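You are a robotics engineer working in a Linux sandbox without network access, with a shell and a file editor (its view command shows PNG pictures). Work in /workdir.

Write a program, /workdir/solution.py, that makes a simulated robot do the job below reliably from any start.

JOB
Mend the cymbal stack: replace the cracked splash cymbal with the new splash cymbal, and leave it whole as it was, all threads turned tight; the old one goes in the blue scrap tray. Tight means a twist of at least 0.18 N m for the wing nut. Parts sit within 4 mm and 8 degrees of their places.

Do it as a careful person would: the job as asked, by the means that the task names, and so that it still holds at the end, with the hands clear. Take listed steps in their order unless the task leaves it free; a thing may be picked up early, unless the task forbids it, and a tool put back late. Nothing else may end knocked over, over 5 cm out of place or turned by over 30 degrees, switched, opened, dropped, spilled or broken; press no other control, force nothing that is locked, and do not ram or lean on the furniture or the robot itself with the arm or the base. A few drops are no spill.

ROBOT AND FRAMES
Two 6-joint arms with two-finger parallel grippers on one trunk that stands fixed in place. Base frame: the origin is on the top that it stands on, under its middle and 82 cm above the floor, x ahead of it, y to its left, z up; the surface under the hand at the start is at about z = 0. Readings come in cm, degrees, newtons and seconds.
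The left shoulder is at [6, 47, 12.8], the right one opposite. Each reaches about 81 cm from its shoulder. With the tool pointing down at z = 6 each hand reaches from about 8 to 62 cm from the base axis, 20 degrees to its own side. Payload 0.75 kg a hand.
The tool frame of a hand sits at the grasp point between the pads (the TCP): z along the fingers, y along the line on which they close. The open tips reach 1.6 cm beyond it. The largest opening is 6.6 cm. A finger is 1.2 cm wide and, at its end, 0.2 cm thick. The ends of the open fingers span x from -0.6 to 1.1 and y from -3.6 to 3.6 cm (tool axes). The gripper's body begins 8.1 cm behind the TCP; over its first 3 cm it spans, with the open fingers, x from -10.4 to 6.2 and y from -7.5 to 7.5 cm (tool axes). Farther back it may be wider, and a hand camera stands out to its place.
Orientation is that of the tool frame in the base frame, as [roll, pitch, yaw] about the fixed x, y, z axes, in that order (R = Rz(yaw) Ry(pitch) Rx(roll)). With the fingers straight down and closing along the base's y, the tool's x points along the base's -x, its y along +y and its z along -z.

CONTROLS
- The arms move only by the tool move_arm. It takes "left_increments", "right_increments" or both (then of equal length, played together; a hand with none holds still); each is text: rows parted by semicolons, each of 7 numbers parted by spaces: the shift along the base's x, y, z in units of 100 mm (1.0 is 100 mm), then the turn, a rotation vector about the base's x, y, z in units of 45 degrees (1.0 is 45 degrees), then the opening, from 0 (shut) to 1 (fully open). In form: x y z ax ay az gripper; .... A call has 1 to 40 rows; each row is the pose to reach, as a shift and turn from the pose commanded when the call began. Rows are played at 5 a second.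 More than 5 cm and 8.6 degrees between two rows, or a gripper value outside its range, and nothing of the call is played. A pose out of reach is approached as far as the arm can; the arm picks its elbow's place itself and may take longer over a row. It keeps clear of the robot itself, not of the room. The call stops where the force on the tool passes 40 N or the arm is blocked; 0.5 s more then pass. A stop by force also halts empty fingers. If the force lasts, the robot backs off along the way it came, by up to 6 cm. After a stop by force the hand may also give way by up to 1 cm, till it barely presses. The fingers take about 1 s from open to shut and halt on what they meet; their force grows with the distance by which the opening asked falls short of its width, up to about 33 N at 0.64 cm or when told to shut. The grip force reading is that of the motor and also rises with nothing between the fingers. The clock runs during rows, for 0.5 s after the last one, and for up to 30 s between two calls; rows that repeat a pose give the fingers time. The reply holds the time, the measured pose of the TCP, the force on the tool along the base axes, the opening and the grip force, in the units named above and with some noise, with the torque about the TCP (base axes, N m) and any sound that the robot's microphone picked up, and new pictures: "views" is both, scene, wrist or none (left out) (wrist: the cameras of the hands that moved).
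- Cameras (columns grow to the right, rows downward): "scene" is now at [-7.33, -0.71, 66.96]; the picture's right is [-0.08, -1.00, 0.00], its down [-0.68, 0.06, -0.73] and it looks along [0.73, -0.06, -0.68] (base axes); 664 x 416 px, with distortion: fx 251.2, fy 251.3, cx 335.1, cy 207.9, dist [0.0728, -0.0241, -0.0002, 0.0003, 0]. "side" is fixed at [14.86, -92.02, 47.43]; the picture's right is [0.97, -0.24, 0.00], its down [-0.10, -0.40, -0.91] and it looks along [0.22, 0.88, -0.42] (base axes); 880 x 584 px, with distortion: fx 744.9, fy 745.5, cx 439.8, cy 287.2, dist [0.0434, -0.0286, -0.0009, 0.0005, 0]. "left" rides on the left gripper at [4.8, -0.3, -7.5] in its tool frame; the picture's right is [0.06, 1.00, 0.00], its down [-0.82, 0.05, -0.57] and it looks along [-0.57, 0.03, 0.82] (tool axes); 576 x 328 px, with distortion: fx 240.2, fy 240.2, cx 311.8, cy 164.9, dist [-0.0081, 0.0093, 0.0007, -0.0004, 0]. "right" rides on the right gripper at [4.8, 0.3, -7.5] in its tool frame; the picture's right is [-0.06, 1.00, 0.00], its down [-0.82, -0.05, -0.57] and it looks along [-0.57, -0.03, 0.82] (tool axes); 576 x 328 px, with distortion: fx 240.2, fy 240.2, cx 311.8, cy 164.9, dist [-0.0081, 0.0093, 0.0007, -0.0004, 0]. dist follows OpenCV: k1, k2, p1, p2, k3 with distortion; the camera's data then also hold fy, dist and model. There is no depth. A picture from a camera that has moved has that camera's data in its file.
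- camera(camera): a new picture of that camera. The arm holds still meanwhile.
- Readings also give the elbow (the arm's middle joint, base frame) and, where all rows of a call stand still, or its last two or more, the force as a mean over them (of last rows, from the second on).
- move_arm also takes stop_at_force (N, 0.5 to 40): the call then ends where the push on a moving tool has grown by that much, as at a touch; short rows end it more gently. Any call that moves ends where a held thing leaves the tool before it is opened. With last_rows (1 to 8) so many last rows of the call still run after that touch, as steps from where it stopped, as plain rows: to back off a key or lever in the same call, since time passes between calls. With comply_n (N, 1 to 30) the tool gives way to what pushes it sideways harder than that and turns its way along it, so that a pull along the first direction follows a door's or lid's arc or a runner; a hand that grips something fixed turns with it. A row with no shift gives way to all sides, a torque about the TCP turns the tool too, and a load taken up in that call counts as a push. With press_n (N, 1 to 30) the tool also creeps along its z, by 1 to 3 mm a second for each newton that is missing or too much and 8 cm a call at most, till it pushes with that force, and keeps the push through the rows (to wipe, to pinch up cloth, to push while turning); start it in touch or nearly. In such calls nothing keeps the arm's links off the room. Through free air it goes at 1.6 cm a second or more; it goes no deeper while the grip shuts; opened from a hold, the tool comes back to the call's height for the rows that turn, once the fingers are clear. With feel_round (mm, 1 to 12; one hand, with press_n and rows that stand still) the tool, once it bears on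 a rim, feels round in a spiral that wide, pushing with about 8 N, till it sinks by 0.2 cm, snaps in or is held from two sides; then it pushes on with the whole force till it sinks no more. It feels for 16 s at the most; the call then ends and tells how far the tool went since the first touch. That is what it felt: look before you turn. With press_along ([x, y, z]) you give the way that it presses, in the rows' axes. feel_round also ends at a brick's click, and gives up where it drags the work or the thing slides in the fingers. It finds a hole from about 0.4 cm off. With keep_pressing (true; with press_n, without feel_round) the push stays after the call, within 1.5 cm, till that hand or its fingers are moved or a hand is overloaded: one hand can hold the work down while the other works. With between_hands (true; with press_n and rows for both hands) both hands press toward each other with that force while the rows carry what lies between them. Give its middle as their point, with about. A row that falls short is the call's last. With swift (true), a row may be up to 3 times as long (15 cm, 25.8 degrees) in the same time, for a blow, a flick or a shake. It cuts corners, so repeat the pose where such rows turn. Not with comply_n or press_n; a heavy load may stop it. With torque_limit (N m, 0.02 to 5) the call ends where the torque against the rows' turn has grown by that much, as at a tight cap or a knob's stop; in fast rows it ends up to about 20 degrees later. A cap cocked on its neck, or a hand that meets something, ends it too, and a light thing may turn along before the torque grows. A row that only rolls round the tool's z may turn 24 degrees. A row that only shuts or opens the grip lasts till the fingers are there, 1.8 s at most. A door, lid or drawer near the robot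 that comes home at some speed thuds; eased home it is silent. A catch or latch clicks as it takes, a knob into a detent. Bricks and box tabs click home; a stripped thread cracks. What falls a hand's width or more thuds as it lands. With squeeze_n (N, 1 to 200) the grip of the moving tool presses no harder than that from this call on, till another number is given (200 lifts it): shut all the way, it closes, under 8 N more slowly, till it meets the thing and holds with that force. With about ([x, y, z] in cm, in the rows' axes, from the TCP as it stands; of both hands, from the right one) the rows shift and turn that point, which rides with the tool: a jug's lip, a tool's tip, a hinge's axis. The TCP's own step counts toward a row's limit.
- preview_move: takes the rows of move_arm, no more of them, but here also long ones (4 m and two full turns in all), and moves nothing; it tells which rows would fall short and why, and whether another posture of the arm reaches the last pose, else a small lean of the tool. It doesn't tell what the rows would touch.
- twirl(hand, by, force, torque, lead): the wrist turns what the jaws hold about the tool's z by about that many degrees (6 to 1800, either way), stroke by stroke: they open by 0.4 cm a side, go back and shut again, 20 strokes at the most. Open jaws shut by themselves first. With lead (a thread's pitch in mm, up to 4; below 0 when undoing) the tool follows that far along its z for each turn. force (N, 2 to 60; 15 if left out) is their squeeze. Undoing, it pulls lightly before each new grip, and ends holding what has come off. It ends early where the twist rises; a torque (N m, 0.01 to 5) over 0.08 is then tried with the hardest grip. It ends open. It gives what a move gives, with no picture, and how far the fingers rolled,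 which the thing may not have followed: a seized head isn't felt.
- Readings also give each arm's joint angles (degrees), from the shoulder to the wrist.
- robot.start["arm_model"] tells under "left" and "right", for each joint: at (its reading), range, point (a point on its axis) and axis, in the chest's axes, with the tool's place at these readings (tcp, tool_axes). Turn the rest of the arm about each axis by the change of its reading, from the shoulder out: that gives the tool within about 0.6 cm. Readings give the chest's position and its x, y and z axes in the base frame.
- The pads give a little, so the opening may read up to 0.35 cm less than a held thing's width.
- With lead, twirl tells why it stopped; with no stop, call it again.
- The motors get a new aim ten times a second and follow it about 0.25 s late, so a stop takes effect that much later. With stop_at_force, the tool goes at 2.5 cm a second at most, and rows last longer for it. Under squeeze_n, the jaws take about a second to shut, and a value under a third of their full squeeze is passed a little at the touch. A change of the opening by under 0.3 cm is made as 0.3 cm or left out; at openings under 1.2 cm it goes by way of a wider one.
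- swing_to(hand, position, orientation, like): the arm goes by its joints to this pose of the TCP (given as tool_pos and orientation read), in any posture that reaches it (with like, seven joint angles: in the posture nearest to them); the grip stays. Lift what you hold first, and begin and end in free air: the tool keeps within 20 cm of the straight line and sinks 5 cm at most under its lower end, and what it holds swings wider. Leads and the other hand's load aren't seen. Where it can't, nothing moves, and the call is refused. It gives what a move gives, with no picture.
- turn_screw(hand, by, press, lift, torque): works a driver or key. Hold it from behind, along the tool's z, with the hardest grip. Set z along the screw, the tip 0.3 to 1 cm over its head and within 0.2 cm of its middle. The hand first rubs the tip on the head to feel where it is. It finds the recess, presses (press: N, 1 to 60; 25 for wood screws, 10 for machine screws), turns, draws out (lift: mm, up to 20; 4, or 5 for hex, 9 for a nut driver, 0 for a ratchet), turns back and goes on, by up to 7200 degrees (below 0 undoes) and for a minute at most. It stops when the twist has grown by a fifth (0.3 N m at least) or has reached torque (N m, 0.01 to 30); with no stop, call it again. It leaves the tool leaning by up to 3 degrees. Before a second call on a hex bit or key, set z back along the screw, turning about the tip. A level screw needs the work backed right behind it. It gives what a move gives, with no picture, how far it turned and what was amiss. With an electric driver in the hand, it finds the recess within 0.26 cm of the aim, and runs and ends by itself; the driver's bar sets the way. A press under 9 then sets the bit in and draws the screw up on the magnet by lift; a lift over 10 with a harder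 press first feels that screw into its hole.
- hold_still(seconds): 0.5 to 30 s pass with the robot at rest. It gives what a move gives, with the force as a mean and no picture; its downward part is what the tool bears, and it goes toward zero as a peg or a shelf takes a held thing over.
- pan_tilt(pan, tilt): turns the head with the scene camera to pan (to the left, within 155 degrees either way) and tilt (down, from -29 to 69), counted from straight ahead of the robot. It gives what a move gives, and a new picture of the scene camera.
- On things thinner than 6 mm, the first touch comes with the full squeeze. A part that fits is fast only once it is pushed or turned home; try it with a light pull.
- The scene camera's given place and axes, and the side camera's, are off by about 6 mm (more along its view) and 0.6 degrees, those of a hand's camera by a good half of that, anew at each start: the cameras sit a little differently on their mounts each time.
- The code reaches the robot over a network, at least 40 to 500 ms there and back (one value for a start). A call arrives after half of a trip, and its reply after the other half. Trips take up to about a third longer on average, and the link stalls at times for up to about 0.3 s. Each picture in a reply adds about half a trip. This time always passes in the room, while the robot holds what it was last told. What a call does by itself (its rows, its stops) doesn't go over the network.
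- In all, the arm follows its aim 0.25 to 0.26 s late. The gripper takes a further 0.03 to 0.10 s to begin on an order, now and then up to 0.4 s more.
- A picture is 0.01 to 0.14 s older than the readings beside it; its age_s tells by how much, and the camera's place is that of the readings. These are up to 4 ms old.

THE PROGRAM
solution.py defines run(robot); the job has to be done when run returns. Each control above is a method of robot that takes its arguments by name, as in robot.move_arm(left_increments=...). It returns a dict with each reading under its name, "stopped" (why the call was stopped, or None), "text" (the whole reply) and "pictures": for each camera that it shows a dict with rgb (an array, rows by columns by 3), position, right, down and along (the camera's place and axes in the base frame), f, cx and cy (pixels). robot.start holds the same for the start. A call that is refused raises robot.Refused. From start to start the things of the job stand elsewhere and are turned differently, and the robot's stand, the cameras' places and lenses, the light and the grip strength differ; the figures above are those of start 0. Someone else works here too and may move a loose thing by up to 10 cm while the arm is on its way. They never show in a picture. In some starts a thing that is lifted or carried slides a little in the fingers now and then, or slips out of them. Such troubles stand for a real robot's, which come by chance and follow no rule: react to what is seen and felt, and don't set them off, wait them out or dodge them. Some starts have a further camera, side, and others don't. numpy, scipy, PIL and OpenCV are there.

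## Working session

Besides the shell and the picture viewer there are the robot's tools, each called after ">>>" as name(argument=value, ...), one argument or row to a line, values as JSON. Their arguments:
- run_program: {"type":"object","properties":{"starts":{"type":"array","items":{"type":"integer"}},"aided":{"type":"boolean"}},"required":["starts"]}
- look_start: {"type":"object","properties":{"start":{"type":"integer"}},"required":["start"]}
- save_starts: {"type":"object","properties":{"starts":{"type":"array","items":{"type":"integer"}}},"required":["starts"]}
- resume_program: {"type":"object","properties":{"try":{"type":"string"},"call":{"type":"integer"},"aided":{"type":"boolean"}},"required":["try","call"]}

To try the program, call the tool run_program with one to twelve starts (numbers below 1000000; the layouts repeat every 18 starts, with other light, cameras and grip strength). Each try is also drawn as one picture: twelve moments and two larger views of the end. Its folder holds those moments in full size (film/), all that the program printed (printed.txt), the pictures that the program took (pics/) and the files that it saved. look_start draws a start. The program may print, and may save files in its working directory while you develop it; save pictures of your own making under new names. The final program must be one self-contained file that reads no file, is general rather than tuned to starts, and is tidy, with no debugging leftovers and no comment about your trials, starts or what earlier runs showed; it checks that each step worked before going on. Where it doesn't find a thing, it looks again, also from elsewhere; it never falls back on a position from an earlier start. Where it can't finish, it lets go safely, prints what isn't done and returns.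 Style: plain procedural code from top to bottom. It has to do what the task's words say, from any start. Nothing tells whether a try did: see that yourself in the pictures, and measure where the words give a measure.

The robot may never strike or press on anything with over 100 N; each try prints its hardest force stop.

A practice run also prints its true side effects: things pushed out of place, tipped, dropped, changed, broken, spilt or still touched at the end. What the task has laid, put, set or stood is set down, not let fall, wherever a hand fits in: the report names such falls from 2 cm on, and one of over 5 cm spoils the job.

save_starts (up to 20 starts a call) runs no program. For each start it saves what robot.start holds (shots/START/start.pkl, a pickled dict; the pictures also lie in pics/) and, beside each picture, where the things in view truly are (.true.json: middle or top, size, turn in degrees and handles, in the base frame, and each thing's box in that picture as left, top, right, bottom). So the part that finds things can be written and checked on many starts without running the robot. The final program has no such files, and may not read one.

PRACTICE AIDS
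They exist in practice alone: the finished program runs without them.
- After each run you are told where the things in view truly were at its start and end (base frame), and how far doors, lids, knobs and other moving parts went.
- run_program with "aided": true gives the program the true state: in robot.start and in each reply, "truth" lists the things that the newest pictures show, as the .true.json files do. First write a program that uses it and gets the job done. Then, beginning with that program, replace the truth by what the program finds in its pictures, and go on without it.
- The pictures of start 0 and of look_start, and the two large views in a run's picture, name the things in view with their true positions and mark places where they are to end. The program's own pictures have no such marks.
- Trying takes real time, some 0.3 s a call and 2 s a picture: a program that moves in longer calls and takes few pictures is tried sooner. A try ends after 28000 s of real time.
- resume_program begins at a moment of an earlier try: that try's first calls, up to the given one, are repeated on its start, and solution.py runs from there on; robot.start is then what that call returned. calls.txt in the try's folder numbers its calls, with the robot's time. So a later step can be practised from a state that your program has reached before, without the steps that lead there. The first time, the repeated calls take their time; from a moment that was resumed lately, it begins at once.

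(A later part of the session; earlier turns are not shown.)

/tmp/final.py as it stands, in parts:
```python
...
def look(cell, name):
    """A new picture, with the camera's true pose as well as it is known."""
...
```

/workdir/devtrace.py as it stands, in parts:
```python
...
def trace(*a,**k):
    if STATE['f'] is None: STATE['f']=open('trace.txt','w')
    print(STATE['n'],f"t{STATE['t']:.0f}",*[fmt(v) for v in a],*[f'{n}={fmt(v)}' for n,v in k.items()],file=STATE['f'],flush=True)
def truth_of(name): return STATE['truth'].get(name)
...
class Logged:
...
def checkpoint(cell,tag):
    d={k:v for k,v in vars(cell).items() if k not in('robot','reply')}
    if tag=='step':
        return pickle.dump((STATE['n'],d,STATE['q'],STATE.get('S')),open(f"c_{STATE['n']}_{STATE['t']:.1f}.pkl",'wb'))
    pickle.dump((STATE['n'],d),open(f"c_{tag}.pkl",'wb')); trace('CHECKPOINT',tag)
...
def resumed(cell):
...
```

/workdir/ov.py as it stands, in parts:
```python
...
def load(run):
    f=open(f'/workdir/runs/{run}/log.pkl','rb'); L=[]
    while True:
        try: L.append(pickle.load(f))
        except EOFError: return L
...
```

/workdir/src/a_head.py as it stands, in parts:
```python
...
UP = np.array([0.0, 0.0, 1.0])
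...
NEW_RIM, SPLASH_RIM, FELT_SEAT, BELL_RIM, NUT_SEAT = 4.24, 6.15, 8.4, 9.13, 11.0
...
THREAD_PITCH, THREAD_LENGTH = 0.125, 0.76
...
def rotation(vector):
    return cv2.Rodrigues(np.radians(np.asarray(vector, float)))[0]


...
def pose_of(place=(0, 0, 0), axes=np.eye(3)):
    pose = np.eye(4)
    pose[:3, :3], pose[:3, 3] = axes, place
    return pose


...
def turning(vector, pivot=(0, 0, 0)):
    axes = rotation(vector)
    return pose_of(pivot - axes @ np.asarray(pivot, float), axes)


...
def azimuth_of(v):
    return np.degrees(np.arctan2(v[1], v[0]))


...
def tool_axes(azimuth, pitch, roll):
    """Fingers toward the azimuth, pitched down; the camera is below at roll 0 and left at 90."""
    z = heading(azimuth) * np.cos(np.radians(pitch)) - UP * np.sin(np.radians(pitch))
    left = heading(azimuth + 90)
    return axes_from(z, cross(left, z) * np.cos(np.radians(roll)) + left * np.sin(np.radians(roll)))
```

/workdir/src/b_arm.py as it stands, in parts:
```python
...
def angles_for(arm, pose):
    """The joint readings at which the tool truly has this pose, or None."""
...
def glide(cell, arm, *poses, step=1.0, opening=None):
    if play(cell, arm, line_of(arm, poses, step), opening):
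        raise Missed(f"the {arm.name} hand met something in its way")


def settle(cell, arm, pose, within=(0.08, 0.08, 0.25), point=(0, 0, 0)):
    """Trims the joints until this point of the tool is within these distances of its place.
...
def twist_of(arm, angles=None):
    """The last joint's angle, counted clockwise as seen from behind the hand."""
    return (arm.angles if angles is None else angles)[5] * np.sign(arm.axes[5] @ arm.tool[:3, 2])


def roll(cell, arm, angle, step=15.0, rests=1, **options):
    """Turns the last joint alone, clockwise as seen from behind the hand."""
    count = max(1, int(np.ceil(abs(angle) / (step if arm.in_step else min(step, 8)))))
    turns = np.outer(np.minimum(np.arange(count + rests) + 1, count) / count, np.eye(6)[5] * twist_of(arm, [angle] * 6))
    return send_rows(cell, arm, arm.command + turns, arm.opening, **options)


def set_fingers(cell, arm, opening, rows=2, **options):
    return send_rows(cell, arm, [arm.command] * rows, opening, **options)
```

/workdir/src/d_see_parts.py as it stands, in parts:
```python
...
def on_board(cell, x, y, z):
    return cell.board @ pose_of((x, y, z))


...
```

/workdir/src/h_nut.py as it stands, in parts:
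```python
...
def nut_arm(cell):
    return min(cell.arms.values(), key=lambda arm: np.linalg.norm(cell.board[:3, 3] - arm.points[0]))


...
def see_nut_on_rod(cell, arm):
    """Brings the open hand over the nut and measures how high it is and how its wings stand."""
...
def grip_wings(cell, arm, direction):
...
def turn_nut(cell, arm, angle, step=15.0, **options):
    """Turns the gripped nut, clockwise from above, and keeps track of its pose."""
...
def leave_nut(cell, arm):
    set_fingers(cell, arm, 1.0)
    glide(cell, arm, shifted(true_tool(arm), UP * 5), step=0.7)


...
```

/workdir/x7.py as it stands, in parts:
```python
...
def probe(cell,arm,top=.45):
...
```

View /workdir/runs/046_start0/film.png

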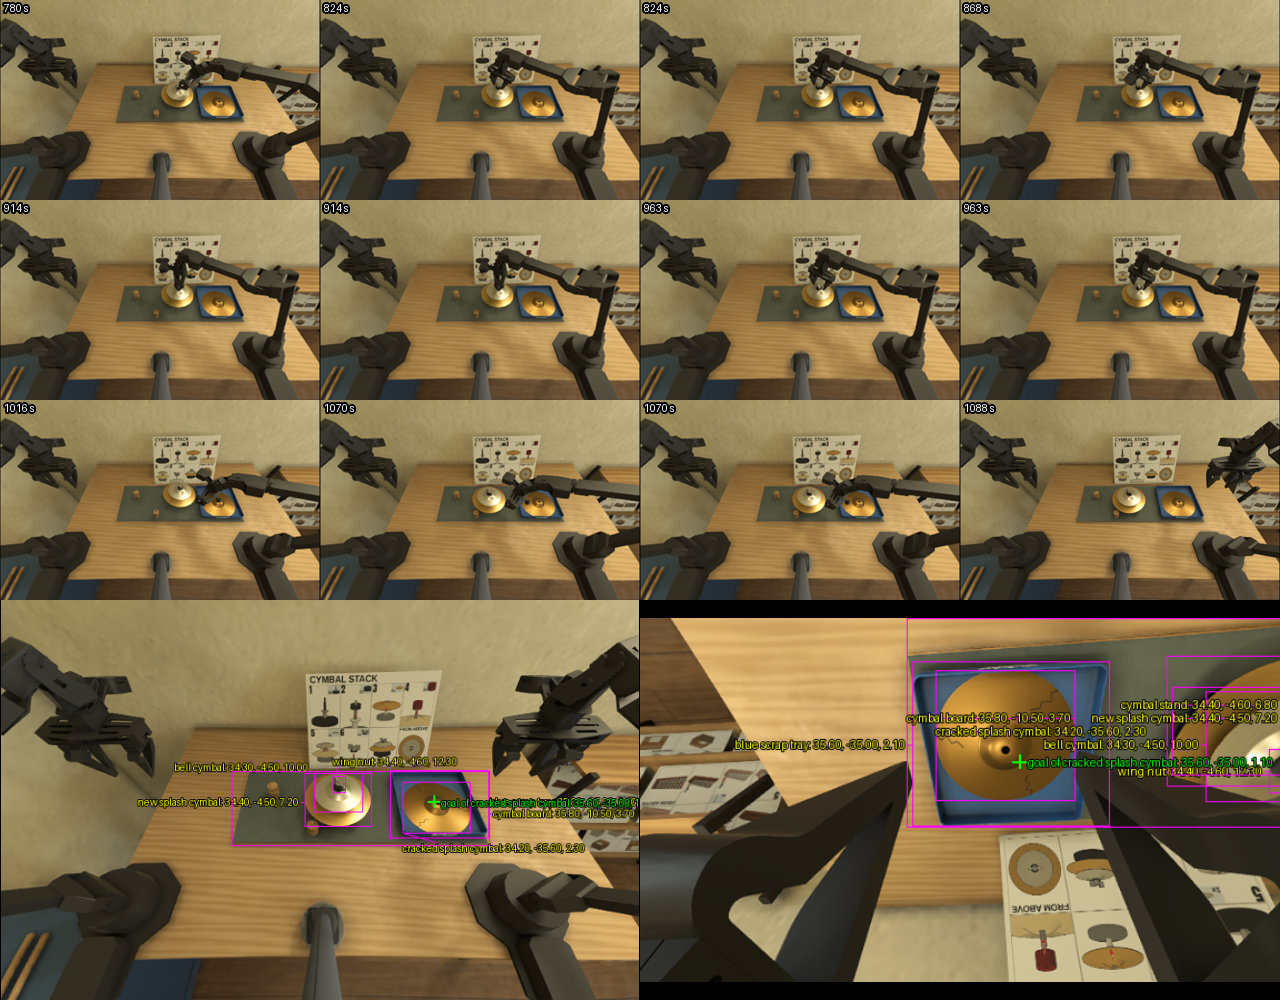

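```bash
cd /workdir && cat x8.py && ./tr 045 "." 200 | head -150
```

```text
def sweep(cell,arm,tag,n=22):
    log=[]; t0=twist_of(arm); c0=arm.command.copy()
    for k in range(n):
        roll(cell,arm,1.5,5,2); T=cell.reply[arm.name+'_ft_torque'][2]; log.append(f'{twist_of(arm)-t0:.0f}:{T*100:.0f}')
        if T>.45: break
    log.append('<')
    while twist_of(arm,arm.command)>twist_of(arm,c0)+.1:
        roll(cell,arm,-3,5,2); T=cell.reply[arm.name+'_ft_torque'][2]; log.append(f'{twist_of(arm)-t0:.0f}:{T*100:.0f}')
    trace('SURVEY',tag,true_tool(arm)[2,3],cell.reply[arm.name+'_ft_force'],' '.join(log)); where(cell,'released')
def lift(cell,arm,dz):
    J=jacobian(arm,arm.angles); dq=np.linalg.solve(J,[0,0,dz,0,0,0])
    send_rows(cell,arm,[arm.command+dq*s for s in (.25,.5,.75,1,1)],0.0)
def run(robot):
    robot = Logged(robot)
    cell = SimpleNamespace(robot=robot)
    resumed(cell)
    arm=nut_arm(cell)
    see_nut_on_rod(cell,arm)
    grip_wings(cell,arm,1,200)
    lift(cell,arm,.9); sweep(cell,arm,'up')
    lift(cell,arm,-1.8); sweep(cell,arm,'down')
    lift(cell,arm,1.8); sweep(cell,arm,'up')
    lift(cell,arm,-.9)
    set_fingers(cell,arm,1.0)
    grip_wings(cell,arm,1,6); sweep(cell,arm,'light')
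    leave_nut(cell,arm)
63 t152 fit nut [ 0.03  0.02 10.78] [-0.28  1.8   0.37] share=0.75 n=136 miss=0.45
63 t152 NOTE again nut true [ 0.   0.  12.4] tilt 0 yaw -90.00 err [ 0.08  0.03 -0.25]
87 t190 SURVEY up 13.17 [-2.0, -1.0, -6.7] 0:16 1:13 3:18 5:20 6:18 7:22 9:26 10:27 11:30 13:34 14:35 15:41 16:47 < 17:4 16:-38 12:-33 9:-25 6:-19 3:-17 -1:-15
88 t190 released -89.00 [38.3, -10.0, 12.4] [38.3, -10.0, 10.0] [9.1, 11.0] -90.00 [38.3, -10.0, 6.9] -90.00
122 t233 SURVEY down 13.10 [0.1, 0.2, 15.8] 1:4 2:6 4:6 5:8 7:7 8:7 10:6 11:6 13:4 14:4 16:6 17:0 19:3 20:1 22:6 23:6 25:7 26:7 28:7 29:3 31:3 32:3 < 30:-4 27:-6 24:-7 21:-9 18:-6 15:-8 12:-2 9:-4 6:-
123 t233 released -89.00 [38.3, -10.0, 12.4] [38.4, -10.0, 10.0] [9.1, 11.0] -90.00 [38.3, -10.0, 6.9] -90.00
147 t263 SURVEY up 13.16 [5.5, 5.2, -1.5] 0:8 1:15 3:15 4:24 5:22 7:22 8:29 9:29 11:30 12:32 14:35 15:42 16:40 18:45 19:51 < 19:4 19:-38 15:-34 12:-31 9:-23 5:-16 2:-15 -1:-13
148 t263 released -87.00 [38.3, -10.0, 12.4] [38.3, -10.1, 10.0] [9.1, 11.0] -91.00 [38.3, -10.0, 6.9] -90.00
174 t297 STOPPED move_arm stopped in row 3 (right hand): the held thing left the tool; the commanded pose is now the measuone
175 t298 STOPPED move_arm stopped in row 3 (right hand): the held thing left the tool; the commanded pose is now the measuone
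184 t309 STOPPED move_arm stopped in row 3 (right hand): the held thing left the tool; the commanded pose is now the measuone
186 t312 STOPPED move_arm stopped in row 3 (right hand): the held thing left the tool; the commanded pose is now the measuone
187 t313 SURVEY light 13.03 [2.8, 2.7, 1.9] 0:14 2:13 3:14 4:16 6:21 7:20 9:19 11:16 12:14 14:14 15:16 17:13 19:11 20:10 21:10 23:5 25:8 26:12 28:8 29:10 31:2 33:-1 < 30:-8 28:-14 25:-15 22:-20 19:-16
188 t313 released -29.00 [38.3, -10.0, 12.4] [38.3, -10.1, 10.0] [9.1, 11.0] -91.00 [38.3, -10.0, 6.9] -90.00
```

```bash
cd /workdir && ls runs | tail -20; cat xt_old.py; cat shots/0/pics/000_scene.true.json 2>/dev/null | head -120 || ls -R shots/0
```

```text
028_start4
029_start4
030_start4
031_start4
032_start4
033_start4
034_start4
035_start4
036_start4
037_start0
037_start4
038_start0
039_start0
040_start0
041_start0
042_start0
043_start0
044_start0
045_start0
046_start0
def where(cell,tag):
    look(cell,nut_arm(cell).name); t=truth_of('wing nut'); b=truth_of('bell cymbal'); s=truth_of('cymbal stand')
    if t: trace(tag,t['yaw'],t['centre'],b['centre'],b['foot_top_z'],b['yaw'],s['centre'],s['yaw'])
def undo_test(cell,arm):
    cell.robot.hold_still(seconds=20)
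    grip_wings(cell,arm,-1,200); log=[]
    for k in range(30):
        roll(cell,arm,-1.5,5,2); log.append(f"{twist_of(arm):.1f}:{cell.reply[arm.name+'_ft_torque'][2]:.2f}")
    trace('UNDO',' '.join(log)); where(cell,'undone'); log=[]
    for k in range(40):
        roll(cell,arm,1.5,5,2); T=cell.reply[arm.name+'_ft_torque'][2]; log.append(f"{twist_of(arm):.1f}:{T:.2f}")
        if T>.5: break
    trace('REDO',' '.join(log)); where(cell,'redone')
def survey(cell,arm,zfast=.1,zmin=-.25,tries=8):
    see_nut_on_rod(cell, arm)
    while cell.nut.pose[2, 3] > NUT_SEAT + zfast:
        grip_wings(cell, arm, 1, 200)
        stopped = turn_nut(cell, arm, 90 - twist_of(arm), torque_limit=0.2)
        set_fingers(cell, arm, 1.0)
        if stopped: break
    checkpoint(cell,'step')
    jams=0
    while cell.nut.pose[2,3]>NUT_SEAT+zmin and jams<tries:
        grip_wings(cell,arm,1,200); log=[]; step=2; t0=twist_of(arm); z0=cell.nut.pose[2,3]
        while twist_of(arm)<95 and abs(arm.width-5.1)<.2:
            roll(cell,arm,step,5,2); T=cell.reply[arm.name+'_ft_torque'][2]
            log.append(f'{twist_of(arm):.0f}:{T*100:.0f}')
            step=1.5 if T>.15 else min(4,step+1)
            if T>.5:
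                jams+=1; log.append('<')
                for k in range(6):
                    roll(cell,arm,-2,5,2); T=cell.reply[arm.name+'_ft_torque'][2]; log.append(f'{twist_of(arm):.0f}:{T*100:.0f}')
                    if T<-.45: break
                log.append('>')
                if jams%2==0: break
        cell.nut.pose[2,3]=z0-THREAD_PITCH*(twist_of(arm)-t0)/360
        turn_nut(cell,arm,.01)
        trace('SURVEY',f'{z0:.3f}',' '.join(log))
        set_fingers(cell,arm,1.0); where(cell,f'released {cell.nut.pose[2,3]:.3f}')
    leave_nut(cell,arm)
{"time_s": 0.0, "things": [{"name": "new splash cymbal", "centre": [39.3, 16.0, 5.4], "size": [20.0, 20.0, 2.3], "yaw": -90.0, "tilt": 0, "foot_top_z": [4.2, 6.5], "box": [231, 234, 301, 290]}, {"name": "bell cymbal", "centre": [38.3, -10.0, 10.0], "size": [14.0, 14.0, 1.9], "yaw": -90.0, "tilt": 0, "foot_top_z": [9.1, 11.0], "box": [330, 228, 378, 266]}, {"name": "wing nut", "centre": [38.3, -10.0, 12.4], "size": [5.2, 3.2, 2.8], "yaw": -90.0, "tilt": 0, "foot_top_z": [11.0, 13.8], "box": [345, 234, 363, 246]}, {"name": "cracked splash cymbal", "centre": [38.3, -10.0, 7.2], "size": [20.0, 20.0, 2.3], "yaw": -90.0, "tilt": 0, "foot_top_z": [6.1, 8.4], "box": [320, 228, 387, 282]}, {"name": "scrap", "top": [35.8, -35.0, 1.2], "size": [22.9, 22.9], "yaw": -90.0}, {"name": "blue scrap tray", "centre": [35.8, -35.0, 2.2], "size": [23.5, 23.5, 2.8], "yaw": -90.0, "tilt": 0, "foot_top_z": [0.8, 3.6], "box": [388, 228, 495, 303]}, {"name": "cymbal stand", "centre": [38.3, -10.0, 6.9], "size": [13.2, 13.2, 12.2], "yaw": -90.0, "tilt": 0, "foot_top_z": [0.8, 13.0]}, {"name": "cymbal board", "centre": [35.8, -10.5, 3.8], "size": [74.0, 28.0, 7.5], "yaw": -90.0, "tilt": 0, "foot_top_z": [0.0, 7.5], "box": [219, 233, 499, 330]},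 {"name": "cymbal leaflet", "centre": [61.7, -15.8, 13.3], "size": [42.0, 19.3, 26.5], "yaw": -88.0, "tilt": 0, "foot_top_z": [0.0, 26.5], "box": [302, 139, 423, 235]}]}
```

```bash
cd /workdir && cat > /tmp/lg.py <<'E'
import pickle,sys
def items(run):
    f=open(f'/workdir/runs/{run}/log.pkl','rb')
    while True:
        try: yield pickle.load(f)
        except EOFError: return
run,a,b=sys.argv[1],int(sys.argv[2]),int(sys.argv[3]); h=sys.argv[4] if len(sys.argv)>4 else 'right'
for n,name,kw,d in items(run):
    if a<=n<=b and name!='camera':
        rows=kw.get(h+'_increments','').split(';')
        print(n,name,len(rows),[round(float(x),3) for x in rows[-1].split()],d.get(h+'_tool_pos'),d.get(h+'_ft_force'),d.get(h+'_ft_torque'),d.get(h+'_gripper_width'))
E
cp /tmp/lg.py lg.py; python lg.py 046_start0 385 448; python lg.py 045_start0 63 72;  python lg.py 045_start0 88 92
```

```text
385 move_arm 11 [-0.003, 0.001, 0.0, 0.089, 0.129, 4.01, 1.0] [38.77, -10.96, 13.62] [0.9, 1.0, 0.6] [-0.09, 0.0, -0.02] 6.59
386 move_arm 2 [0.0, 0.0, 0.0, -0.0, -0.0, -0.0, 0.0] [38.72, -11.02, 13.6] [0.7, 2.3, 2.1] [-0.08, 0.1, 0.01] 5.07
387 move_arm 14 [0.003, -0.001, -0.0, -0.089, -0.129, -4.01, 0.0] [38.68, -10.99, 13.56] [4.7, 5.9, 4.0] [-0.59, 0.48, 0.03] 5.07
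388 move_arm 2 [0.0, 0.0, 0.0, -0.0, -0.0, -0.0, 1.0] [38.74, -11.03, 13.56] [0.1, 1.5, 0.1] [-0.02, 0.04, -0.03] 6.59
389 move_arm 11 [-0.003, 0.001, 0.0, 0.089, 0.128, 4.004, 1.0] [38.82, -11.11, 13.56] [1.4, 1.0, 1.2] [-0.18, 0.06, -0.02] 6.59
390 move_arm 2 [0.0, 0.0, 0.0, -0.0, -0.0, -0.0, 0.0] [38.82, -11.11, 13.56] [-0.8, 0.2, -0.9] [0.13, -0.05, -0.01] 5.07
391 move_arm 3 [0.002, 0.003, 0.118, 0.009, -0.008, -0.002, 0.0] [38.82, -11.1, 13.6] [-5.8, -7.3, -17.9] [0.11, -0.31, 0.0] 5.07
392 move_arm 4 [0.0, 0.0, -0.0, -0.004, -0.007, -0.267, 0.0] [38.8, -11.12, 13.6] [-4.6, -5.3, -15.1] [0.06, -0.27, 0.05] 5.07
393 move_arm 4 [0.0, 0.0, -0.0, -0.004, -0.007, -0.267, 0.0] [38.77, -11.14, 13.59] [0.4, 0.9, -8.4] [0.05, 0.13, 0.07] 5.07
394 move_arm 4 [0.0, 0.0, -0.0, -0.004, -0.007, -0.267, 0.0] [38.75, -11.15, 13.58] [-3.3, -3.4, -11.2] [0.14, -0.09, 0.05] 5.07
395 move_arm 4 [0.0, 0.0, -0.0, -0.004, -0.007, -0.267, 0.0] [38.72, -11.16, 13.58] [-2.6, -4.2, -12.1] [0.08, -0.08, 0.08] 5.07
396 move_arm 4 [0.0, 0.0, -0.0, -0.004, -0.007, -0.267, 0.0] [38.69, -11.13, 13.6] [-2.6, -4.2, -11.7] [0.12, -0.05, 0.06] 5.07
397 move_arm 4 [0.0, 0.0, -0.0, -0.004, -0.007, -0.267, 0.0] [38.66, -11.12, 13.59] [-0.4, -0.5, -9.0] [0.28, 0.14, 0.06] 5.07
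398 move_arm 4 [0.0, -0.0, -0.0, -0.004, -0.007, -0.267, 0.0] [38.64, -11.1, 13.59] [0.2, -0.3, -7.8] [0.14, 0.36, 0.03] 5.07
399 move_arm 4 [0.0, -0.0, -0.0, -0.004, -0.007, -0.267, 0.0] [38.63, -11.08, 13.6] [-1.4, -1.6, -9.5] [0.16, 0.14, 0.05] 5.07
400 move_arm 4 [0.0, -0.0, 0.0, -0.004, -0.007, -0.267, 0.0] [38.61, -11.06, 13.59] [3.3, 4.1, -4.9] [0.01, 0.37, 0.04] 5.07
401 move_arm 4 [0.0, -0.0, 0.0, -0.004, -0.007, -0.267, 0.0] [38.59, -11.03, 13.59] [2.6, 4.7, -5.1] [-0.01, 0.35, 0.04] 5.07
402 move_arm 4 [0.0, -0.0, 0.0, -0.004, -0.007, -0.267, 0.0] [38.58, -11.01, 13.57] [1.1, 2.4, -9.0] [-0.12, 0.13, 0.06] 5.07
403 move_arm 4 [0.0, -0.0, 0.0, -0.004, -0.007, -0.267, 0.0] [38.57, -10.98, 13.56] [1.3, 2.8, -9.2] [-0.16, 0.18, 0.02] 5.07
404 move_arm 4 [0.0, -0.0, 0.0, -0.004, -0.007, -0.267, 0.0] [38.58, -10.96, 13.56] [1.7, 3.2, -9.4] [-0.22, 0.21, 0.07] 5.07
405 move_arm 4 [-0.0, -0.0, 0.0, -0.004, -0.007, -0.267, 0.0] [38.59, -10.93, 13.57] [2.1, 2.4, -9.5] [-0.28, 0.24, 0.07] 5.07
406 move_arm 4 [-0.0, -0.0, 0.0, -0.004, -0.007, -0.267, 0.0] [38.61, -10.93, 13.57] [0.5, 0.8, -12.5] [-0.25, 0.32, 0.06] 5.07
407 move_arm 2 [0.0, 0.0, 0.0, 0.0, 0.0, 0.0, 1.0] [38.64, -10.92, 13.54] [-0.2, 0.5, -0.6] [0.05, -0.01, 0.01] 6.59
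408 move_arm 11 [-0.003, 0.001, 0.0, 0.063, 0.099, 4.003, 1.0] [38.74, -10.97, 13.91] [3.9, 5.3, -1.8] [-0.06, 0.09, -0.02] 6.59
409 move_arm 5 [-0.013, -0.012, -0.059, -0.005, 0.01, 0.007, 1.0] [38.72, -10.97, 13.69] [7.6, 8.4, 1.7] [-0.19, 0.09, -0.01] 6.59
410 move_arm 4 [0.004, -0.005, -0.022, 0.0, 0.0, 0.001, 1.0] [38.71, -11.01, 13.49] [9.0, 8.8, 1.6] [-0.22, 0.06, 0.0] 6.59
411 move_arm 2 [0.0, 0.0, 0.0, -0.0, -0.0, -0.0, 0.0] [38.68, -11.03, 13.48] [9.6, 10.1, 4.3] [-0.5, 0.57, -0.01] 5.07
412 move_arm 3 [0.002, 0.016, 0.104, 0.008, -0.007, 0.002, 0.0] [38.65, -11.08, 13.58] [1.6, 1.6, -15.0] [-0.16, 0.32, -0.04] 5.11
413 move_arm 4 [0.0, 0.0, -0.0, -0.005, -0.006, -0.267, 0.0] [38.69, -11.1, 13.57] [-2.7, -4.1, -18.5] [0.11, 0.02, 0.06] 5.11
414 move_arm 4 [0.0, 0.0, -0.0, -0.005, -0.006, -0.267, 0.0] [38.78, -11.29, 13.53] [-3.3, -4.5, -17.2] [0.2, -0.21, 0.02] 5.07
415 move_arm 4 [0.0, 0.0, -0.0, -0.005, -0.006, -0.267, 0.0] [38.79, -11.29, 13.53] [-2.8, -4.8, -17.8] [0.13, -0.14, 0.07] 5.07
416 move_arm 4 [0.0, 0.0, -0.0, -0.005, -0.006, -0.267, 0.0] [38.8, -11.29, 13.54] [-2.6, -4.4, -18.3] [0.15, -0.01, 0.04] 5.07
417 move_arm 4 [0.0, 0.0, -0.0, -0.005, -0.006, -0.267, 0.0] [38.8, -11.3, 13.54] [-2.8, -4.8, -17.6] [0.15, -0.09, 0.08] 5.07
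418 move_arm 4 [0.0, 0.0, -0.0, -0.005, -0.006, -0.267, 0.0] [38.81, -11.31, 13.53] [2.2, 1.4, -12.3] [0.15, 0.27, 0.02] 5.07
419 move_arm 4 [0.0, -0.0, -0.0, -0.005, -0.006, -0.267, 0.0] [38.82, -11.31, 13.54] [-0.9, -1.8, -15.0] [0.03, -0.1, 0.08] 5.07
420 move_arm 4 [0.0, -0.0, -0.0, -0.005, -0.006, -0.267, 0.0] [38.82, -11.32, 13.54] [-0.7, -1.4, -11.8] [0.24, 0.24, 0.03] 5.07
421 move_arm 4 [0.0, -0.0, -0.0, -0.005, -0.006, -0.267, 0.0] [38.83, -11.32, 13.54] [-1.6, -1.5, -13.3] [0.07, -0.02, 0.06] 5.07
422 move_arm 4 [0.0, -0.0, 0.0, -0.005, -0.006, -0.267, 0.0] [38.83, -11.33, 13.54] [2.4, 1.3, -11.3] [0.11, 0.08, 0.03] 5.07
423 move_arm 4 [0.0, -0.0, 0.0, -0.005, -0.006, -0.267, 0.0] [38.83, -11.34, 13.54] [-1.3, -2.1, -13.5] [0.19, -0.17, 0.07] 5.07
424 move_arm 4 [0.0, -0.0, 0.0, -0.005, -0.006, -0.267, 0.0] [38.84, -11.33, 13.56] [2.4, 0.6, -10.9] [0.22, 0.01, 0.04] 5.07
425 move_arm 4 [0.0, -0.0, 0.0, -0.005, -0.006, -0.267, 0.0] [38.84, -11.33, 13.56] [-2.6, -5.8, -14.2] [0.49, -0.05, 0.03] 5.07
426 move_arm 4 [-0.0, -0.0, 0.0, -0.005, -0.006, -0.267, 0.0] [38.84, -11.34, 13.56] [-2.1, -2.5, -14.2] [0.17, -0.26, 0.09] 5.07
427 move_arm 4 [-0.0, -0.0, 0.0, -0.005, -0.006, -0.267, 0.0] [38.83, -11.35, 13.56] [4.6, 4.1, -8.5] [-0.13, 0.17, 0.09] 5.11
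428 move_arm 2 [0.0, 0.0, 0.0, -0.0, -0.0, 0.0, 1.0] [38.85, -11.33, 13.54] [4.1, 4.6, 2.3] [-0.12, 0.15, -0.01] 6.59
429 move_arm 10 [-0.003, 0.001, 0.0, 0.069, 0.088, 3.993, 1.0] [38.83, -11.08, 13.99] [2.4, 2.2, -3.4] [0.14, -0.14, -0.05] 6.59
430 move_arm 3 [-0.022, 0.004, -0.12, -0.008, 0.012, 0.015, 1.0] [38.59, -10.96, 13.34] [6.9, 7.9, 1.8] [-0.22, 0.09, 0.03] 6.59
431 move_arm 4 [0.014, -0.007, -0.0, 0.002, -0.002, -0.004, 1.0] [38.59, -10.96, 13.36] [2.6, 1.7, -0.9] [-0.06, -0.06, 0.0] 6.59
432 move_arm 4 [0.012, -0.005, -0.0, 0.002, -0.002, -0.01, 1.0] [38.67, -10.98, 13.29] [3.3, 4.3, 0.0] [0.03, 0.1, 0.03] 6.59
433 move_arm 2 [0.0, 0.0, 0.0, 0.0, -0.0, 0.0, 0.0] [38.57, -11.14, 13.29] [4.6, 3.7, 1.0] [-0.3, 0.07, -0.03] 5.07
434 move_arm 3 [-0.016, -0.002, 0.101, -0.003, 0.003, 0.003, 0.0] [38.56, -11.15, 13.31] [-4.4, -5.0, -20.0] [0.19, -0.26, 0.02] 5.07
435 move_arm 4 [0.0, 0.0, -0.0, -0.007, -0.007, -0.266, 0.0] [38.69, -11.47, 13.37] [-7.0, -8.0, -20.1] [0.25, -0.22, 0.09] 5.11
436 move_arm 4 [0.0, 0.0, -0.0, -0.007, -0.007, -0.266, 0.0] [38.75, -11.58, 13.37] [-1.5, -1.9, -15.7] [-0.04, 0.1, 0.1] 5.11
437 move_arm 4 [0.0, 0.0, -0.0, -0.007, -0.007, -0.266, 0.0] [38.84, -11.65, 13.39] [0.4, -2.7, -15.7] [-0.14, 0.2, 0.05] 5.11
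438 move_arm 4 [0.0, 0.0, -0.0, -0.007, -0.007, -0.266, 0.0] [38.89, -11.64, 13.37] [-0.2, -1.8, -16.9] [-0.19, 0.3, 0.06] 5.07
439 move_arm 4 [0.0, 0.0, -0.0, -0.007, -0.007, -0.266, 0.0] [38.95, -11.74, 13.38] [1.9, -1.6, -12.2] [-0.1, 0.22, 0.05] 5.07
440 move_arm 4 [0.0, 0.0, -0.0, -0.007, -0.007, -0.266, 0.0] [39.0, -11.71, 13.48] [2.0, -0.8, -10.5] [-0.17, 0.14, 0.61] 5.11
441 move_arm 2 [0.0, 0.0, 0.0, 0.0, -0.0, 0.0, 1.0] [38.61, -11.2, 13.77] [5.5, 6.3, -1.7] [-0.18, 0.07, 0.05] 6.59
443 move_arm 2 [-0.0, 0.0, 0.0, 0.002, 0.002, 0.064, 1.0] [38.63, -11.19, 13.87] [-0.9, 0.6, -4.4] [0.13, -0.15, -0.02] 6.59
444 move_arm 3 [-0.002, 0.004, -0.122, -0.005, 0.006, 0.01, 1.0] [38.68, -11.09, 13.42] [5.8, 7.2, 1.2] [-0.19, 0.08, -0.01] 6.59
445 move_arm 2 [0.0, 0.0, 0.0, 0.0, 0.0, 0.0, 0.0] [39.14, -11.29, 13.35] [2.3, 0.5, -0.1] [0.19, -0.19, 0.07] 5.07
446 move_arm 4 [0.03, -0.015, -0.142, -0.009, 0.007, -0.008, 0.0] [39.16, -11.29, 13.34] [4.1, 2.7, 14.3] [-0.15, 0.35, 0.0] 5.03
447 move_arm 15 [0.001, -0.0, -0.0, -0.032, -0.034, -0.888, 0.0] [40.01, -11.55, 13.18] [5.2, 5.0, 2.9] [-0.15, 0.28, -0.04] 3.16
448 move_arm 3 [0.004, 0.005, 0.122, 0.012, -0.011, 0.001, 0.0] [40.0, -11.55, 13.2] [-4.1, -5.0, -16.1] [0.12, -0.22, 0.01] 3.16
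64 move_arm 2 [-0.0, 0.0, -0.0, 0.0, 0.0, 0.008, 1.0] [38.71, -10.92, 18.56] [-7.2, -8.7, -3.5] [0.01, -0.01, -0.01] 6.59
65 move_arm 10 [-0.004, -0.024, -0.542, -0.01, 0.017, 0.004, 1.0] [38.69, -11.07, 13.54] [0.6, 1.0, 2.9] [-0.1, 0.17, 0.02] 6.59
66 move_arm 2 [0.0, 0.0, 0.0, 0.0, 0.0, 0.0, 0.0] [38.65, -11.04, 13.24] [-2.4, -2.0, 2.2] [0.06, -0.06, -0.02] 5.07
67 move_arm 5 [-0.002, -0.002, 0.09, -0.0, -0.0, -0.0, 0.0] [38.65, -11.03, 13.28] [-4.1, -4.6, -11.4] [0.37, -0.26, -0.03] 5.07
68 move_arm 3 [0.0, -0.0, 0.0, -0.001, -0.001, -0.033, 0.0] [38.65, -11.04, 13.28] [1.9, 3.4, -4.7] [0.15, 0.02, 0.16] 5.07
69 move_arm 3 [0.0, -0.0, 0.0, -0.001, -0.001, -0.033, 0.0] [38.65, -11.03, 13.28] [-1.3, -1.7, -7.1] [0.26, -0.26, 0.13] 5.07
70 move_arm 3 [0.0, -0.0, 0.0, -0.001, -0.001, -0.033, 0.0] [38.65, -11.04, 13.28] [1.3, 0.8, -4.5] [0.27, -0.23, 0.18] 5.07
71 move_arm 3 [0.0, -0.0, 0.0, -0.001, -0.001, -0.033, 0.0] [38.64, -11.03, 13.28] [-2.9, -2.6, -6.6] [0.38, -0.31, 0.2] 5.07
72 move_arm 3 [0.0, -0.0, 0.0, -0.001, -0.001, -0.033, 0.0] [38.64, -11.03, 13.29] [-1.4, -2.5, -8.0] [0.44, -0.26, 0.18] 5.07
89 move_arm 5 [0.001, 0.001, -0.18, 0.0, 0.0, 0.0, 0.0] [38.65, -11.09, 13.26] [1.5, 2.3, 16.9] [-0.26, 0.19, -0.07] 5.07
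90 move_arm 3 [0.0, -0.0, 0.0, -0.001, -0.001, -0.033, 0.0] [38.66, -11.09, 13.26] [-2.1, -2.2, 12.9] [-0.31, 0.08, 0.04] 5.07
91 move_arm 3 [0.0, -0.0, 0.0, -0.001, -0.001, -0.033, 0.0] [38.66, -11.09, 13.26] [-2.4, -2.0, 13.3] [-0.3, 0.05, 0.06] 5.07
92 move_arm 3 [0.0, -0.0, 0.0, -0.001, -0.001, -0.033, 0.0] [38.66, -11.08, 13.26] [-2.1, -1.8, 13.0] [-0.33, 0.05, 0.06] 5.07
```

```bash
cd /workdir && for r in 042 043 044; do echo == $r; ./tr $r "SURVEY|released|UNDO|REDO|undone|redone" 900 | tail -12; done; ./tr 045 SURVEY 900
```

```text
== 042
482 t1118 UNDO 106.4:-0.02 105.2:-0.05 103.9:-0.06 102.3:-0.03 100.7:-0.10 99.3:-0.02 98.0:-0.04 96.1:-0.05 94.9:-0.06 93.2:-0.07 92.1:-0.02 90.2:-0.03 88.8:-0.02 87.2:-0.04 86.0:-0.04 84.4:-0.06 82.8:-0.04 81.6:-0.07 79.9:-0.05 78.1:-0.06 77.0:-0.09 75.4:-0.07 73.7:-0.07 72.5:-0.10 70.8:-0.05 69.4:-0.05 67.9:-0.04 66.5:-0.05 64.7:-0.03 63.5:-0.05
483 t1118 undone 75.00 [38.3, -10.0, 12.3] [38.2, -10.1, 10.0] [9.0, 10.9] -155.00 [38.3, -10.0, 6.9] -90.00
492 t1130 REDO 64.0:0.07 65.5:0.02 67.1:0.01 68.5:0.02 70.2:0.04 71.4:0.05 72.7:0.08 72.8:0.29 72.9:0.53
493 t1130 redone 66.00 [38.3, -10.0, 12.3] [38.2, -10.1, 10.0] [9.0, 10.9] -155.00 [38.3, -10.0, 6.9] -90.00
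== 043
150 t305 UNDO 36.1:-0.26 35.0:-0.26 34.6:-0.47 34.3:-0.62 32.4:-0.54 31.7:-0.72 30.2:-0.73 29.0:-0.74 25.8:-0.49 23.1:-0.26 21.0:-0.21 18.7:-0.11 17.3:-0.03 15.6:-0.07 14.0:0.00 12.8:-0.08 11.0:-0.01 9.9:-0.04 8.2:-0.08 6.4:-0.06 5.3:-0.07 3.5:-0.05 2.2:-0.04 0.3:-0.11 0.0:-0.16 -1.9:-0.11 -5.4:0.25 -5.9:0.12 -11.5:0.75 -12.1:0.65
151 t305 undone 103.00 [38.3, -9.9, 12.3] [38.3, -9.9, 10.0] [9.0, 10.9] -91.00 [38.3, -9.9, 6.9] -91.00
152 t306 REDO -12.1:0.76
153 t306 redone 103.00 [38.3, -9.9, 12.3] [38.3, -9.9, 10.0] [9.0, 10.9] -91.00 [38.3, -9.9, 6.9] -91.00
== 044
354 t704 SURVEY 10.975 -80:2 -77:6 -73:4 -69:7 -65:4 -61:5 -56:5 -53:3 -48:5 -45:6 -41:7 -36:7 -33:3 -29:3 -24:3 -20:5 -17:4 -13:5 -8:8 -4:2 -1:3 3:6 8:4 12:9 16:5 20:8 24:4 28:4 32:5 36:6 40:5 44:3 48:5 52:3 56:6 60:5 64:9 68:6 72:1 76:4 80:4 84:6 88:4 92:7 96:6
356 t705 released 10.913 42.00 [38.3, -10.0, 12.3] [29.5, 31.9, 23.2] [17.5, 28.9] -56.00 [38.3, -10.0, 6.9] -90.00
408 t771 SURVEY 10.913 -82:3 -79:3 -75:5 -72:4 -67:3 -63:1 -59:2 -55:4 -51:3 -48:4 -43:10 -39:3 -35:4 -31:4 -27:3 -23:3 -19:7 -15:4 -11:3 -7:2 -3:5 1:5 5:2 9:0 13:8 17:4 21:6 25:4 29:4 33:4 37:7 41:5 45:4 49:6 53:2 57:7 61:5 65:7 69:5 73:7 77:10 81:8 85:6 89:6 93:5 97:6
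410 t772 released 10.850 -138.00 [38.3, -10.0, 12.2] [29.5, 31.9, 23.2] [17.5, 28.9] -56.00 [38.3, -10.0, 6.9] -90.00
465 t843 SURVEY 10.850 -82:4 -79:6 -74:6 -71:3 -67:4 -63:5 -58:5 -54:8 -50:7 -46:5 -43:1 -38:2 -34:4 -30:6 -27:8 -22:8 -18:7 -15:9 -10:6 -7:8 -3:6 2:4 6:10 10:7 14:5 18:8 22:4 26:7 30:9 34:7 38:9 42:6 46:4 50:8 54:8 58:10 61:9 64:36 64:58 < 64:29 64:-10 64:-32 64:-58 > 63:-36 63:7 64:51 < 64:22 64:-8 64:-37 63:-59 >
467 t844 released 10.800 76.00 [38.3, -10.0, 12.2] [29.5, 31.9, 23.2] [17.5, 28.9] -56.00 [38.3, -10.0, 6.9] -90.00
485 t866 SURVEY 10.800 64:4 67:13 71:10 72:64 < 72:29 72:0 72:-32 71:-58 > 71:-34 72:3 72:53 < 72:20 72:-9 72:-38 71:-60 >
487 t867 released 10.797 67.00 [38.3, -10.0, 12.2] [29.5, 31.9, 23.2] [17.5, 28.9] -56.00 [38.3, -10.0, 6.9] -90.00
504 t890 SURVEY 10.797 -109:28 -109:52 < -108:24 -108:-8 -109:-40 -109:-60 > -109:-38 -109:-2 -109:54 < -109:22 -109:-8 -109:-38 -110:-64 >
506 t892 released 10.797 68.00 [38.3, -10.0, 12.2] [29.5, 31.9, 23.2] [17.5, 28.9] -56.00 [38.3, -10.0, 6.9] -90.00
541 t935 SURVEY 10.797 -108:5 -104:5 -101:4 -97:2 -93:5 -89:11 -85:5 -80:6 -77:5 -73:6 -68:9 -68:50 -67:68 < -67:30 -67:0 -67:-29 -67:-55 > -69:-7 -69:30 -66:8 -63:2 -59:6 -56:13 -52:10 -50:50 -50:57 < -50:32 -50:0 -50:-25 -50:-42 -52:-59 >
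543 t936 released 10.777 11.00 [38.3, -10.0, 12.2] [29.5, 31.9, 23.2] [17.5, 28.9] -56.00 [38.3, -10.0, 6.9] -90.00
87 t190 SURVEY up 13.17 [-2.0, -1.0, -6.7] 0:16 1:13 3:18 5:20 6:18 7:22 9:26 10:27 11:30 13:34 14:35 15:41 16:47 < 17:4 16:-38 12:-33 9:-25 6:-19 3:-17 -1:-15
122 t233 SURVEY down 13.10 [0.1, 0.2, 15.8] 1:4 2:6 4:6 5:8 7:7 8:7 10:6 11:6 13:4 14:4 16:6 17:0 19:3 20:1 22:6 23:6 25:7 26:7 28:7 29:3 31:3 32:3 < 30:-4 27:-6 24:-7 21:-9 18:-6 15:-8 12:-2 9:-4 6:-5 3:-4 0:-10
147 t263 SURVEY up 13.16 [5.5, 5.2, -1.5] 0:8 1:15 3:15 4:24 5:22 7:22 8:29 9:29 11:30 12:32 14:35 15:42 16:40 18:45 19:51 < 19:4 19:-38 15:-34 12:-31 9:-23 5:-16 2:-15 -1:-13
187 t313 SURVEY light 13.03 [2.8, 2.7, 1.9] 0:14 2:13 3:14 4:16 6:21 7:20 9:19 11:16 12:14 14:14 15:16 17:13 19:11 20:10 21:10 23:5 25:8 26:12 28:8 29:10 31:2 33:-1 < 30:-8 28:-14 25:-15 22:-20 19:-16 15:-8 12:-9 9:-6 6:-5 3:-4 0:-6 -3:2
```

```bash
cd /workdir
cat > x9.py <<'E'
def sync(cell,arm,tag):
    look(cell,arm.name); t=truth_of('wing nut'); b=truth_of('bell cymbal'); s=truth_of('cymbal stand')
    old=azimuth_of(cell.nut.pose[:3,1]); d=(t['yaw']-old+90)%180-90
    trace('WHERE',tag,'z %.3f'%cell.nut.pose[2,3],'nut',t['yaw'],t['centre'],'d %.0f'%d,'bell',b['centre'],b['foot_top_z'],b['yaw'],b['tilt'],'stand',s['centre'],s['yaw'])
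    return t['yaw']
def spanner(cell,arm,direction,span,limit=.45,tag=''):
    y0=sync(cell,arm,'before')
    z=cell.nut.pose[2,3]
    for turn in (0,180):
        mid=pose_of(on_board(cell,0,0,z+2.8)[:3,3],tool_axes(y0+90+turn+direction*(47-span/2),90,0))
        a=angles_for(arm,mid)
        if a is not None and -92<twist_of(arm,a)<92: break
    mid=mid@pose_of((-.22,0,0))
    pose=mid@turning(UP*-direction*(span/2+12))
    roll(cell,arm,twist_of(arm,angles_for(arm,pose))-twist_of(arm),20)
    glide(cell,arm,pose,step=.6); settle(cell,arm,pose,(.08,.08,.3))
    set_fingers(cell,arm,2.8/6.6)
    log=[]; t0=twist_of(arm); step=3
    while abs(twist_of(arm)-t0)<span+12:
        roll(cell,arm,direction*step,5,2); T=cell.reply[arm.name+'_ft_torque'][2]*direction
        log.append(f'{abs(twist_of(arm)-t0):.0f}:{T*100:.0f}'); step=1.5 if T>.11 else min(4,step+1)
        if T>limit: break
    trace('SURVEY',tag,direction,arm.width,cell.reply[arm.name+'_ft_force'],' '.join(log))
    roll(cell,arm,-direction*6,5,2); set_fingers(cell,arm,1.0)
    y1=sync(cell,arm,'after'); d=(y0-y1+180)%360-180
    cell.nut.pose=pose_of(on_board(cell,0,0,z-THREAD_PITCH*d/360)[:3,3],rotation(UP*(y1+90)))
    return T>limit
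def run(robot):
    robot = Logged(robot)
    cell = SimpleNamespace(robot=robot)
    resumed(cell)
    arm=nut_arm(cell)
    if cell.nut.pose[2,3]>NUT_SEAT+.2:
        see_nut_on_rod(cell,arm)
        while cell.nut.pose[2,3]>NUT_SEAT+.12:
            grip_wings(cell,arm,1); turn_nut(cell,arm,90-twist_of(arm),torque_limit=.2); set_fingers(cell,arm,1.0)
        trace('STEP'); checkpoint(cell,'step')
    for k in range(10):
        if spanner(cell,arm,1,70): break
    trace('STEP'); checkpoint(cell,'step')
    cell.robot.hold_still(seconds=10)
    spanner(cell,arm,1,30)
    spanner(cell,arm,-1,30)
    spanner(cell,arm,1,60)
    leave_nut(cell,arm)
E
./mx x9.py; cat mx
```

```text
#!/bin/bash
# mx xN.py: dev build with an experiment's run()
cd /workdir; python - "$1" <<'PY'
import sys
open('/tmp/job.py','w').write(open('xt.py').read()+open('src/z_run.py').read().split('def run(')[0]+open(sys.argv[1]).read())
PY
python build.py /tmp/job.py && python -c "import ast;ast.parse(open('solution.py').read())" && python -m pyflakes solution.py 2>/dev/null | grep -v "devtrace\|may be undefined"
exit 0
```

>>> resume_program(
  try="037_start0",
  call=335,
  aided=true,
)

```text
start 0: the program ran to its end; ended at 1281 s after 356 calls; force stops 0; side effects: none; picture: runs/047_start0/film.png
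truly, at the start (base frame, cm): new splash cymbal middle [39.3, 16.0, 5.4], turned -90.0 degrees; bell cymbal middle [38.3, -10.0, 10.0], turned -90.0 degrees; wing nut middle [38.3, -10.0, 12.4], turned -90.0 degrees; cracked splash cymbal middle [38.3, -10.0, 7.2], turned -90.0 degrees; scrap top [35.8, -35.0, 1.2], turned -90.0 degrees; blue scrap tray middle [35.8, -35.0, 2.2], turned -90.0 degrees; cymbal stand middle [38.3, -10.0, 6.9], turned -90.0 degrees; cymbal board middle [35.8, -10.5, 3.8], turned -90.0 degrees; cymbal leaflet middle [61.7, -15.8, 13.3], turned -88.0 degrees
truly, at the end (base frame, cm): new splash cymbal middle [38.2, -9.8, 7.2], turned -62.0 degrees; bell cymbal middle [38.2, -10.0, 10.0], turned -156.0 degrees; wing nut middle [38.4, -9.9, 12.3], turned 59.0 degrees; cracked splash cymbal middle [34.2, -35.5, 2.4], turned -126.0 degrees; scrap top [35.7, -35.0, 1.2], turned -90.0 degrees; cymbal stand middle [38.4, -9.9, 6.9], turned -90.0 degrees; cymbal board middle [35.8, -10.4, 3.8], turned -90.0 degrees; cymbal leaflet middle [61.7, -15.8, 13.3], turned -88.0 degrees; blue scrap tray middle [35.7, -35.0, 2.2], turned -90.0 degrees
```

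```bash
cd /workdir && ./tr 047 "SURVEY|WHERE after|STEP|STOP" 330
```

```text
387 t901 STEP
412 t931 SURVEY  1 2.81 [0.0, 0.2, 1.0] 3:-1 7:0 11:2 15:3 18:0 22:3 27:3 30:6 34:3 38:1 43:4 47:1 50:5 55:5 58:6 62:6 66:2 71:4 75:5 78:5 82:4
415 t934 WHERE after z 11.101 nut 168.00 [38.3, -9.9, 12.5] d -61 bell [38.2, -10.0, 10.0] [9.1, 11.0] -153.00 0 stand [38.3, -9.9, 6.9] -90.00
441 t967 SURVEY  1 2.81 [-3.1, -3.4, -2.2] 3:3 7:-1 11:3 15:3 19:3 23:2 27:4 30:3 35:7 39:6 42:8 47:3 51:6 55:1 59:-1 62:4 66:8 70:5 74:7 78:2 83:4
444 t970 WHERE after z 11.080 nut 101.00 [38.3, -9.9, 12.4] d -67 bell [38.2, -10.0, 10.0] [9.1, 11.0] -153.00 0 stand [38.3, -9.9, 6.9] -90.00
469 t1000 SURVEY  1 2.81 [0.5, 1.2, 0.5] 3:2 7:2 11:2 15:2 19:5 22:2 26:9 31:3 34:6 38:8 43:6 47:2 51:7 55:6 59:8 62:6 67:4 71:7 75:1 79:8 83:5
472 t1003 WHERE after z 11.056 nut 38.00 [38.3, -9.9, 12.4] d -63 bell [38.2, -10.0, 10.0] [9.1, 11.0] -153.00 0 stand [38.3, -9.9, 6.9] -90.00
499 t1038 SURVEY  1 2.81 [1.6, 3.1, -0.9] 3:0 7:0 11:-2 15:1 19:3 23:3 27:2 31:5 35:1 39:4 43:4 47:0 51:2 55:3 59:4 63:2 67:5 71:6 75:2 79:8 83:7
502 t1041 WHERE after z 11.034 nut -20.00 [38.3, -9.9, 12.4] d -58 bell [38.2, -10.0, 10.0] [9.1, 11.0] -153.00 0 stand [38.3, -9.9, 6.9] -90.00
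528 t1072 SURVEY  1 2.81 [2.3, 3.8, 3.9] 3:4 6:2 11:2 14:1 18:4 22:5 26:4 30:4 35:4 39:9 43:3 47:4 51:3 54:9 59:10 62:1 67:2 70:9 74:3 79:3 83:9
531 t1075 WHERE after z 11.014 nut -87.00 [38.3, -9.9, 12.4] d -67 bell [38.2, -10.0, 10.0] [9.1, 11.0] -153.00 0 stand [38.3, -9.9, 6.9] -90.00
556 t1105 SURVEY  1 2.81 [3.9, 4.3, 2.0] 3:0 7:2 11:-1 15:3 19:3 23:3 27:3 31:6 34:5 39:5 43:-1 47:2 51:4 54:5 58:2 62:8 67:5 71:4 75:6 79:5 83:4
559 t1108 WHERE after z 10.991 nut -151.00 [38.3, -9.9, 12.4] d -64 bell [38.2, -10.0, 10.0] [9.0, 11.0] -154.00 0 stand [38.3, -9.9, 6.9] -90.00
587 t1144 SURVEY  1 2.81 [1.1, 0.7, -1.3] 3:2 7:3 11:1 15:-1 18:3 23:4 27:6 31:2 35:7 39:-2 43:7 47:3 50:4 55:3 58:7 63:10 66:5 70:5 74:7 79:5 83:3
590 t1147 WHERE after z 10.969 nut 150.00 [38.3, -9.9, 12.3] d -59 bell [38.2, -10.0, 10.0] [9.0, 10.9] -155.00 0 stand [38.3, -9.9, 6.9] -90.00
619 t1182 SURVEY  1 2.85 [-0.6, -2.5, 0.3] 3:-4 7:-2 11:-2 15:6 19:4 23:7 27:4 30:5 35:6 39:4 43:10 47:9 51:8 54:15 56:8 59:7 62:7 66:7 70:15 72:3 74:8 77:14 79:10 81:11 83:45
622 t1185 WHERE after z 10.948 nut 88.00 [38.3, -9.9, 12.3] d -62 bell [38.2, -10.0, 10.0] [9.0, 10.9] -155.00 0 stand [38.3, -9.9, 6.9] -90.00
635 t1201 SURVEY  1 2.89 [3.1, 3.2, 0.3] 3:0 7:2 11:4 15:4 19:7 21:31 21:49
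636 t1203 STOPPED move_arm stopped in row 4 (right hand): the held thing left the tool; the commanded pose is now the measuone
638 t1204 WHERE after z 10.927 nut 88.00 [38.4, -9.9, 12.3] d 0 bell [38.2, -10.0, 10.0] [9.0, 10.9] -155.00 0 stand [38.4, -9.9, 6.9] -90.00
638 t1204 STEP
655 t1234 SURVEY  1 2.81 [-3.3, -2.6, 0.7] 3:4 6:3 10:0 15:2 18:10 22:7 26:9 30:4 34:3 38:3 42:5 46:5
658 t1237 WHERE after z 10.927 nut 60.00 [38.4, -9.9, 12.3] d -28 bell [38.2, -10.0, 10.0] [9.0, 10.9] -155.00 0 stand [38.4, -9.9, 6.9] -90.00
670 t1253 SURVEY  -1 2.89 [6.1, 8.0, -0.6] 3:-0 6:1 11:-1 14:3 18:2 21:30 21:49
671 t1255 STOPPED move_arm stopped in row 4 (right hand): the held thing left the tool; the commanded pose is now the measuone
673 t1256 WHERE after z 10.917 nut 60.00 [38.4, -9.9, 12.3] d 0 bell [38.2, -10.0, 10.0] [9.0, 10.9] -155.00 0 stand [38.4, -9.9, 6.9] -90.00
686 t1274 SURVEY  1 2.85 [3.1, 1.3, 1.1] 3:3 7:4 11:3 15:2 19:0 21:37 21:51
689 t1277 WHERE after z 10.917 nut 59.00 [38.4, -9.9, 12.3] d -1 bell [38.2, -10.0, 10.0] [9.0, 10.9] -156.00 0 stand [38.4, -9.9, 6.9] -90.00
```

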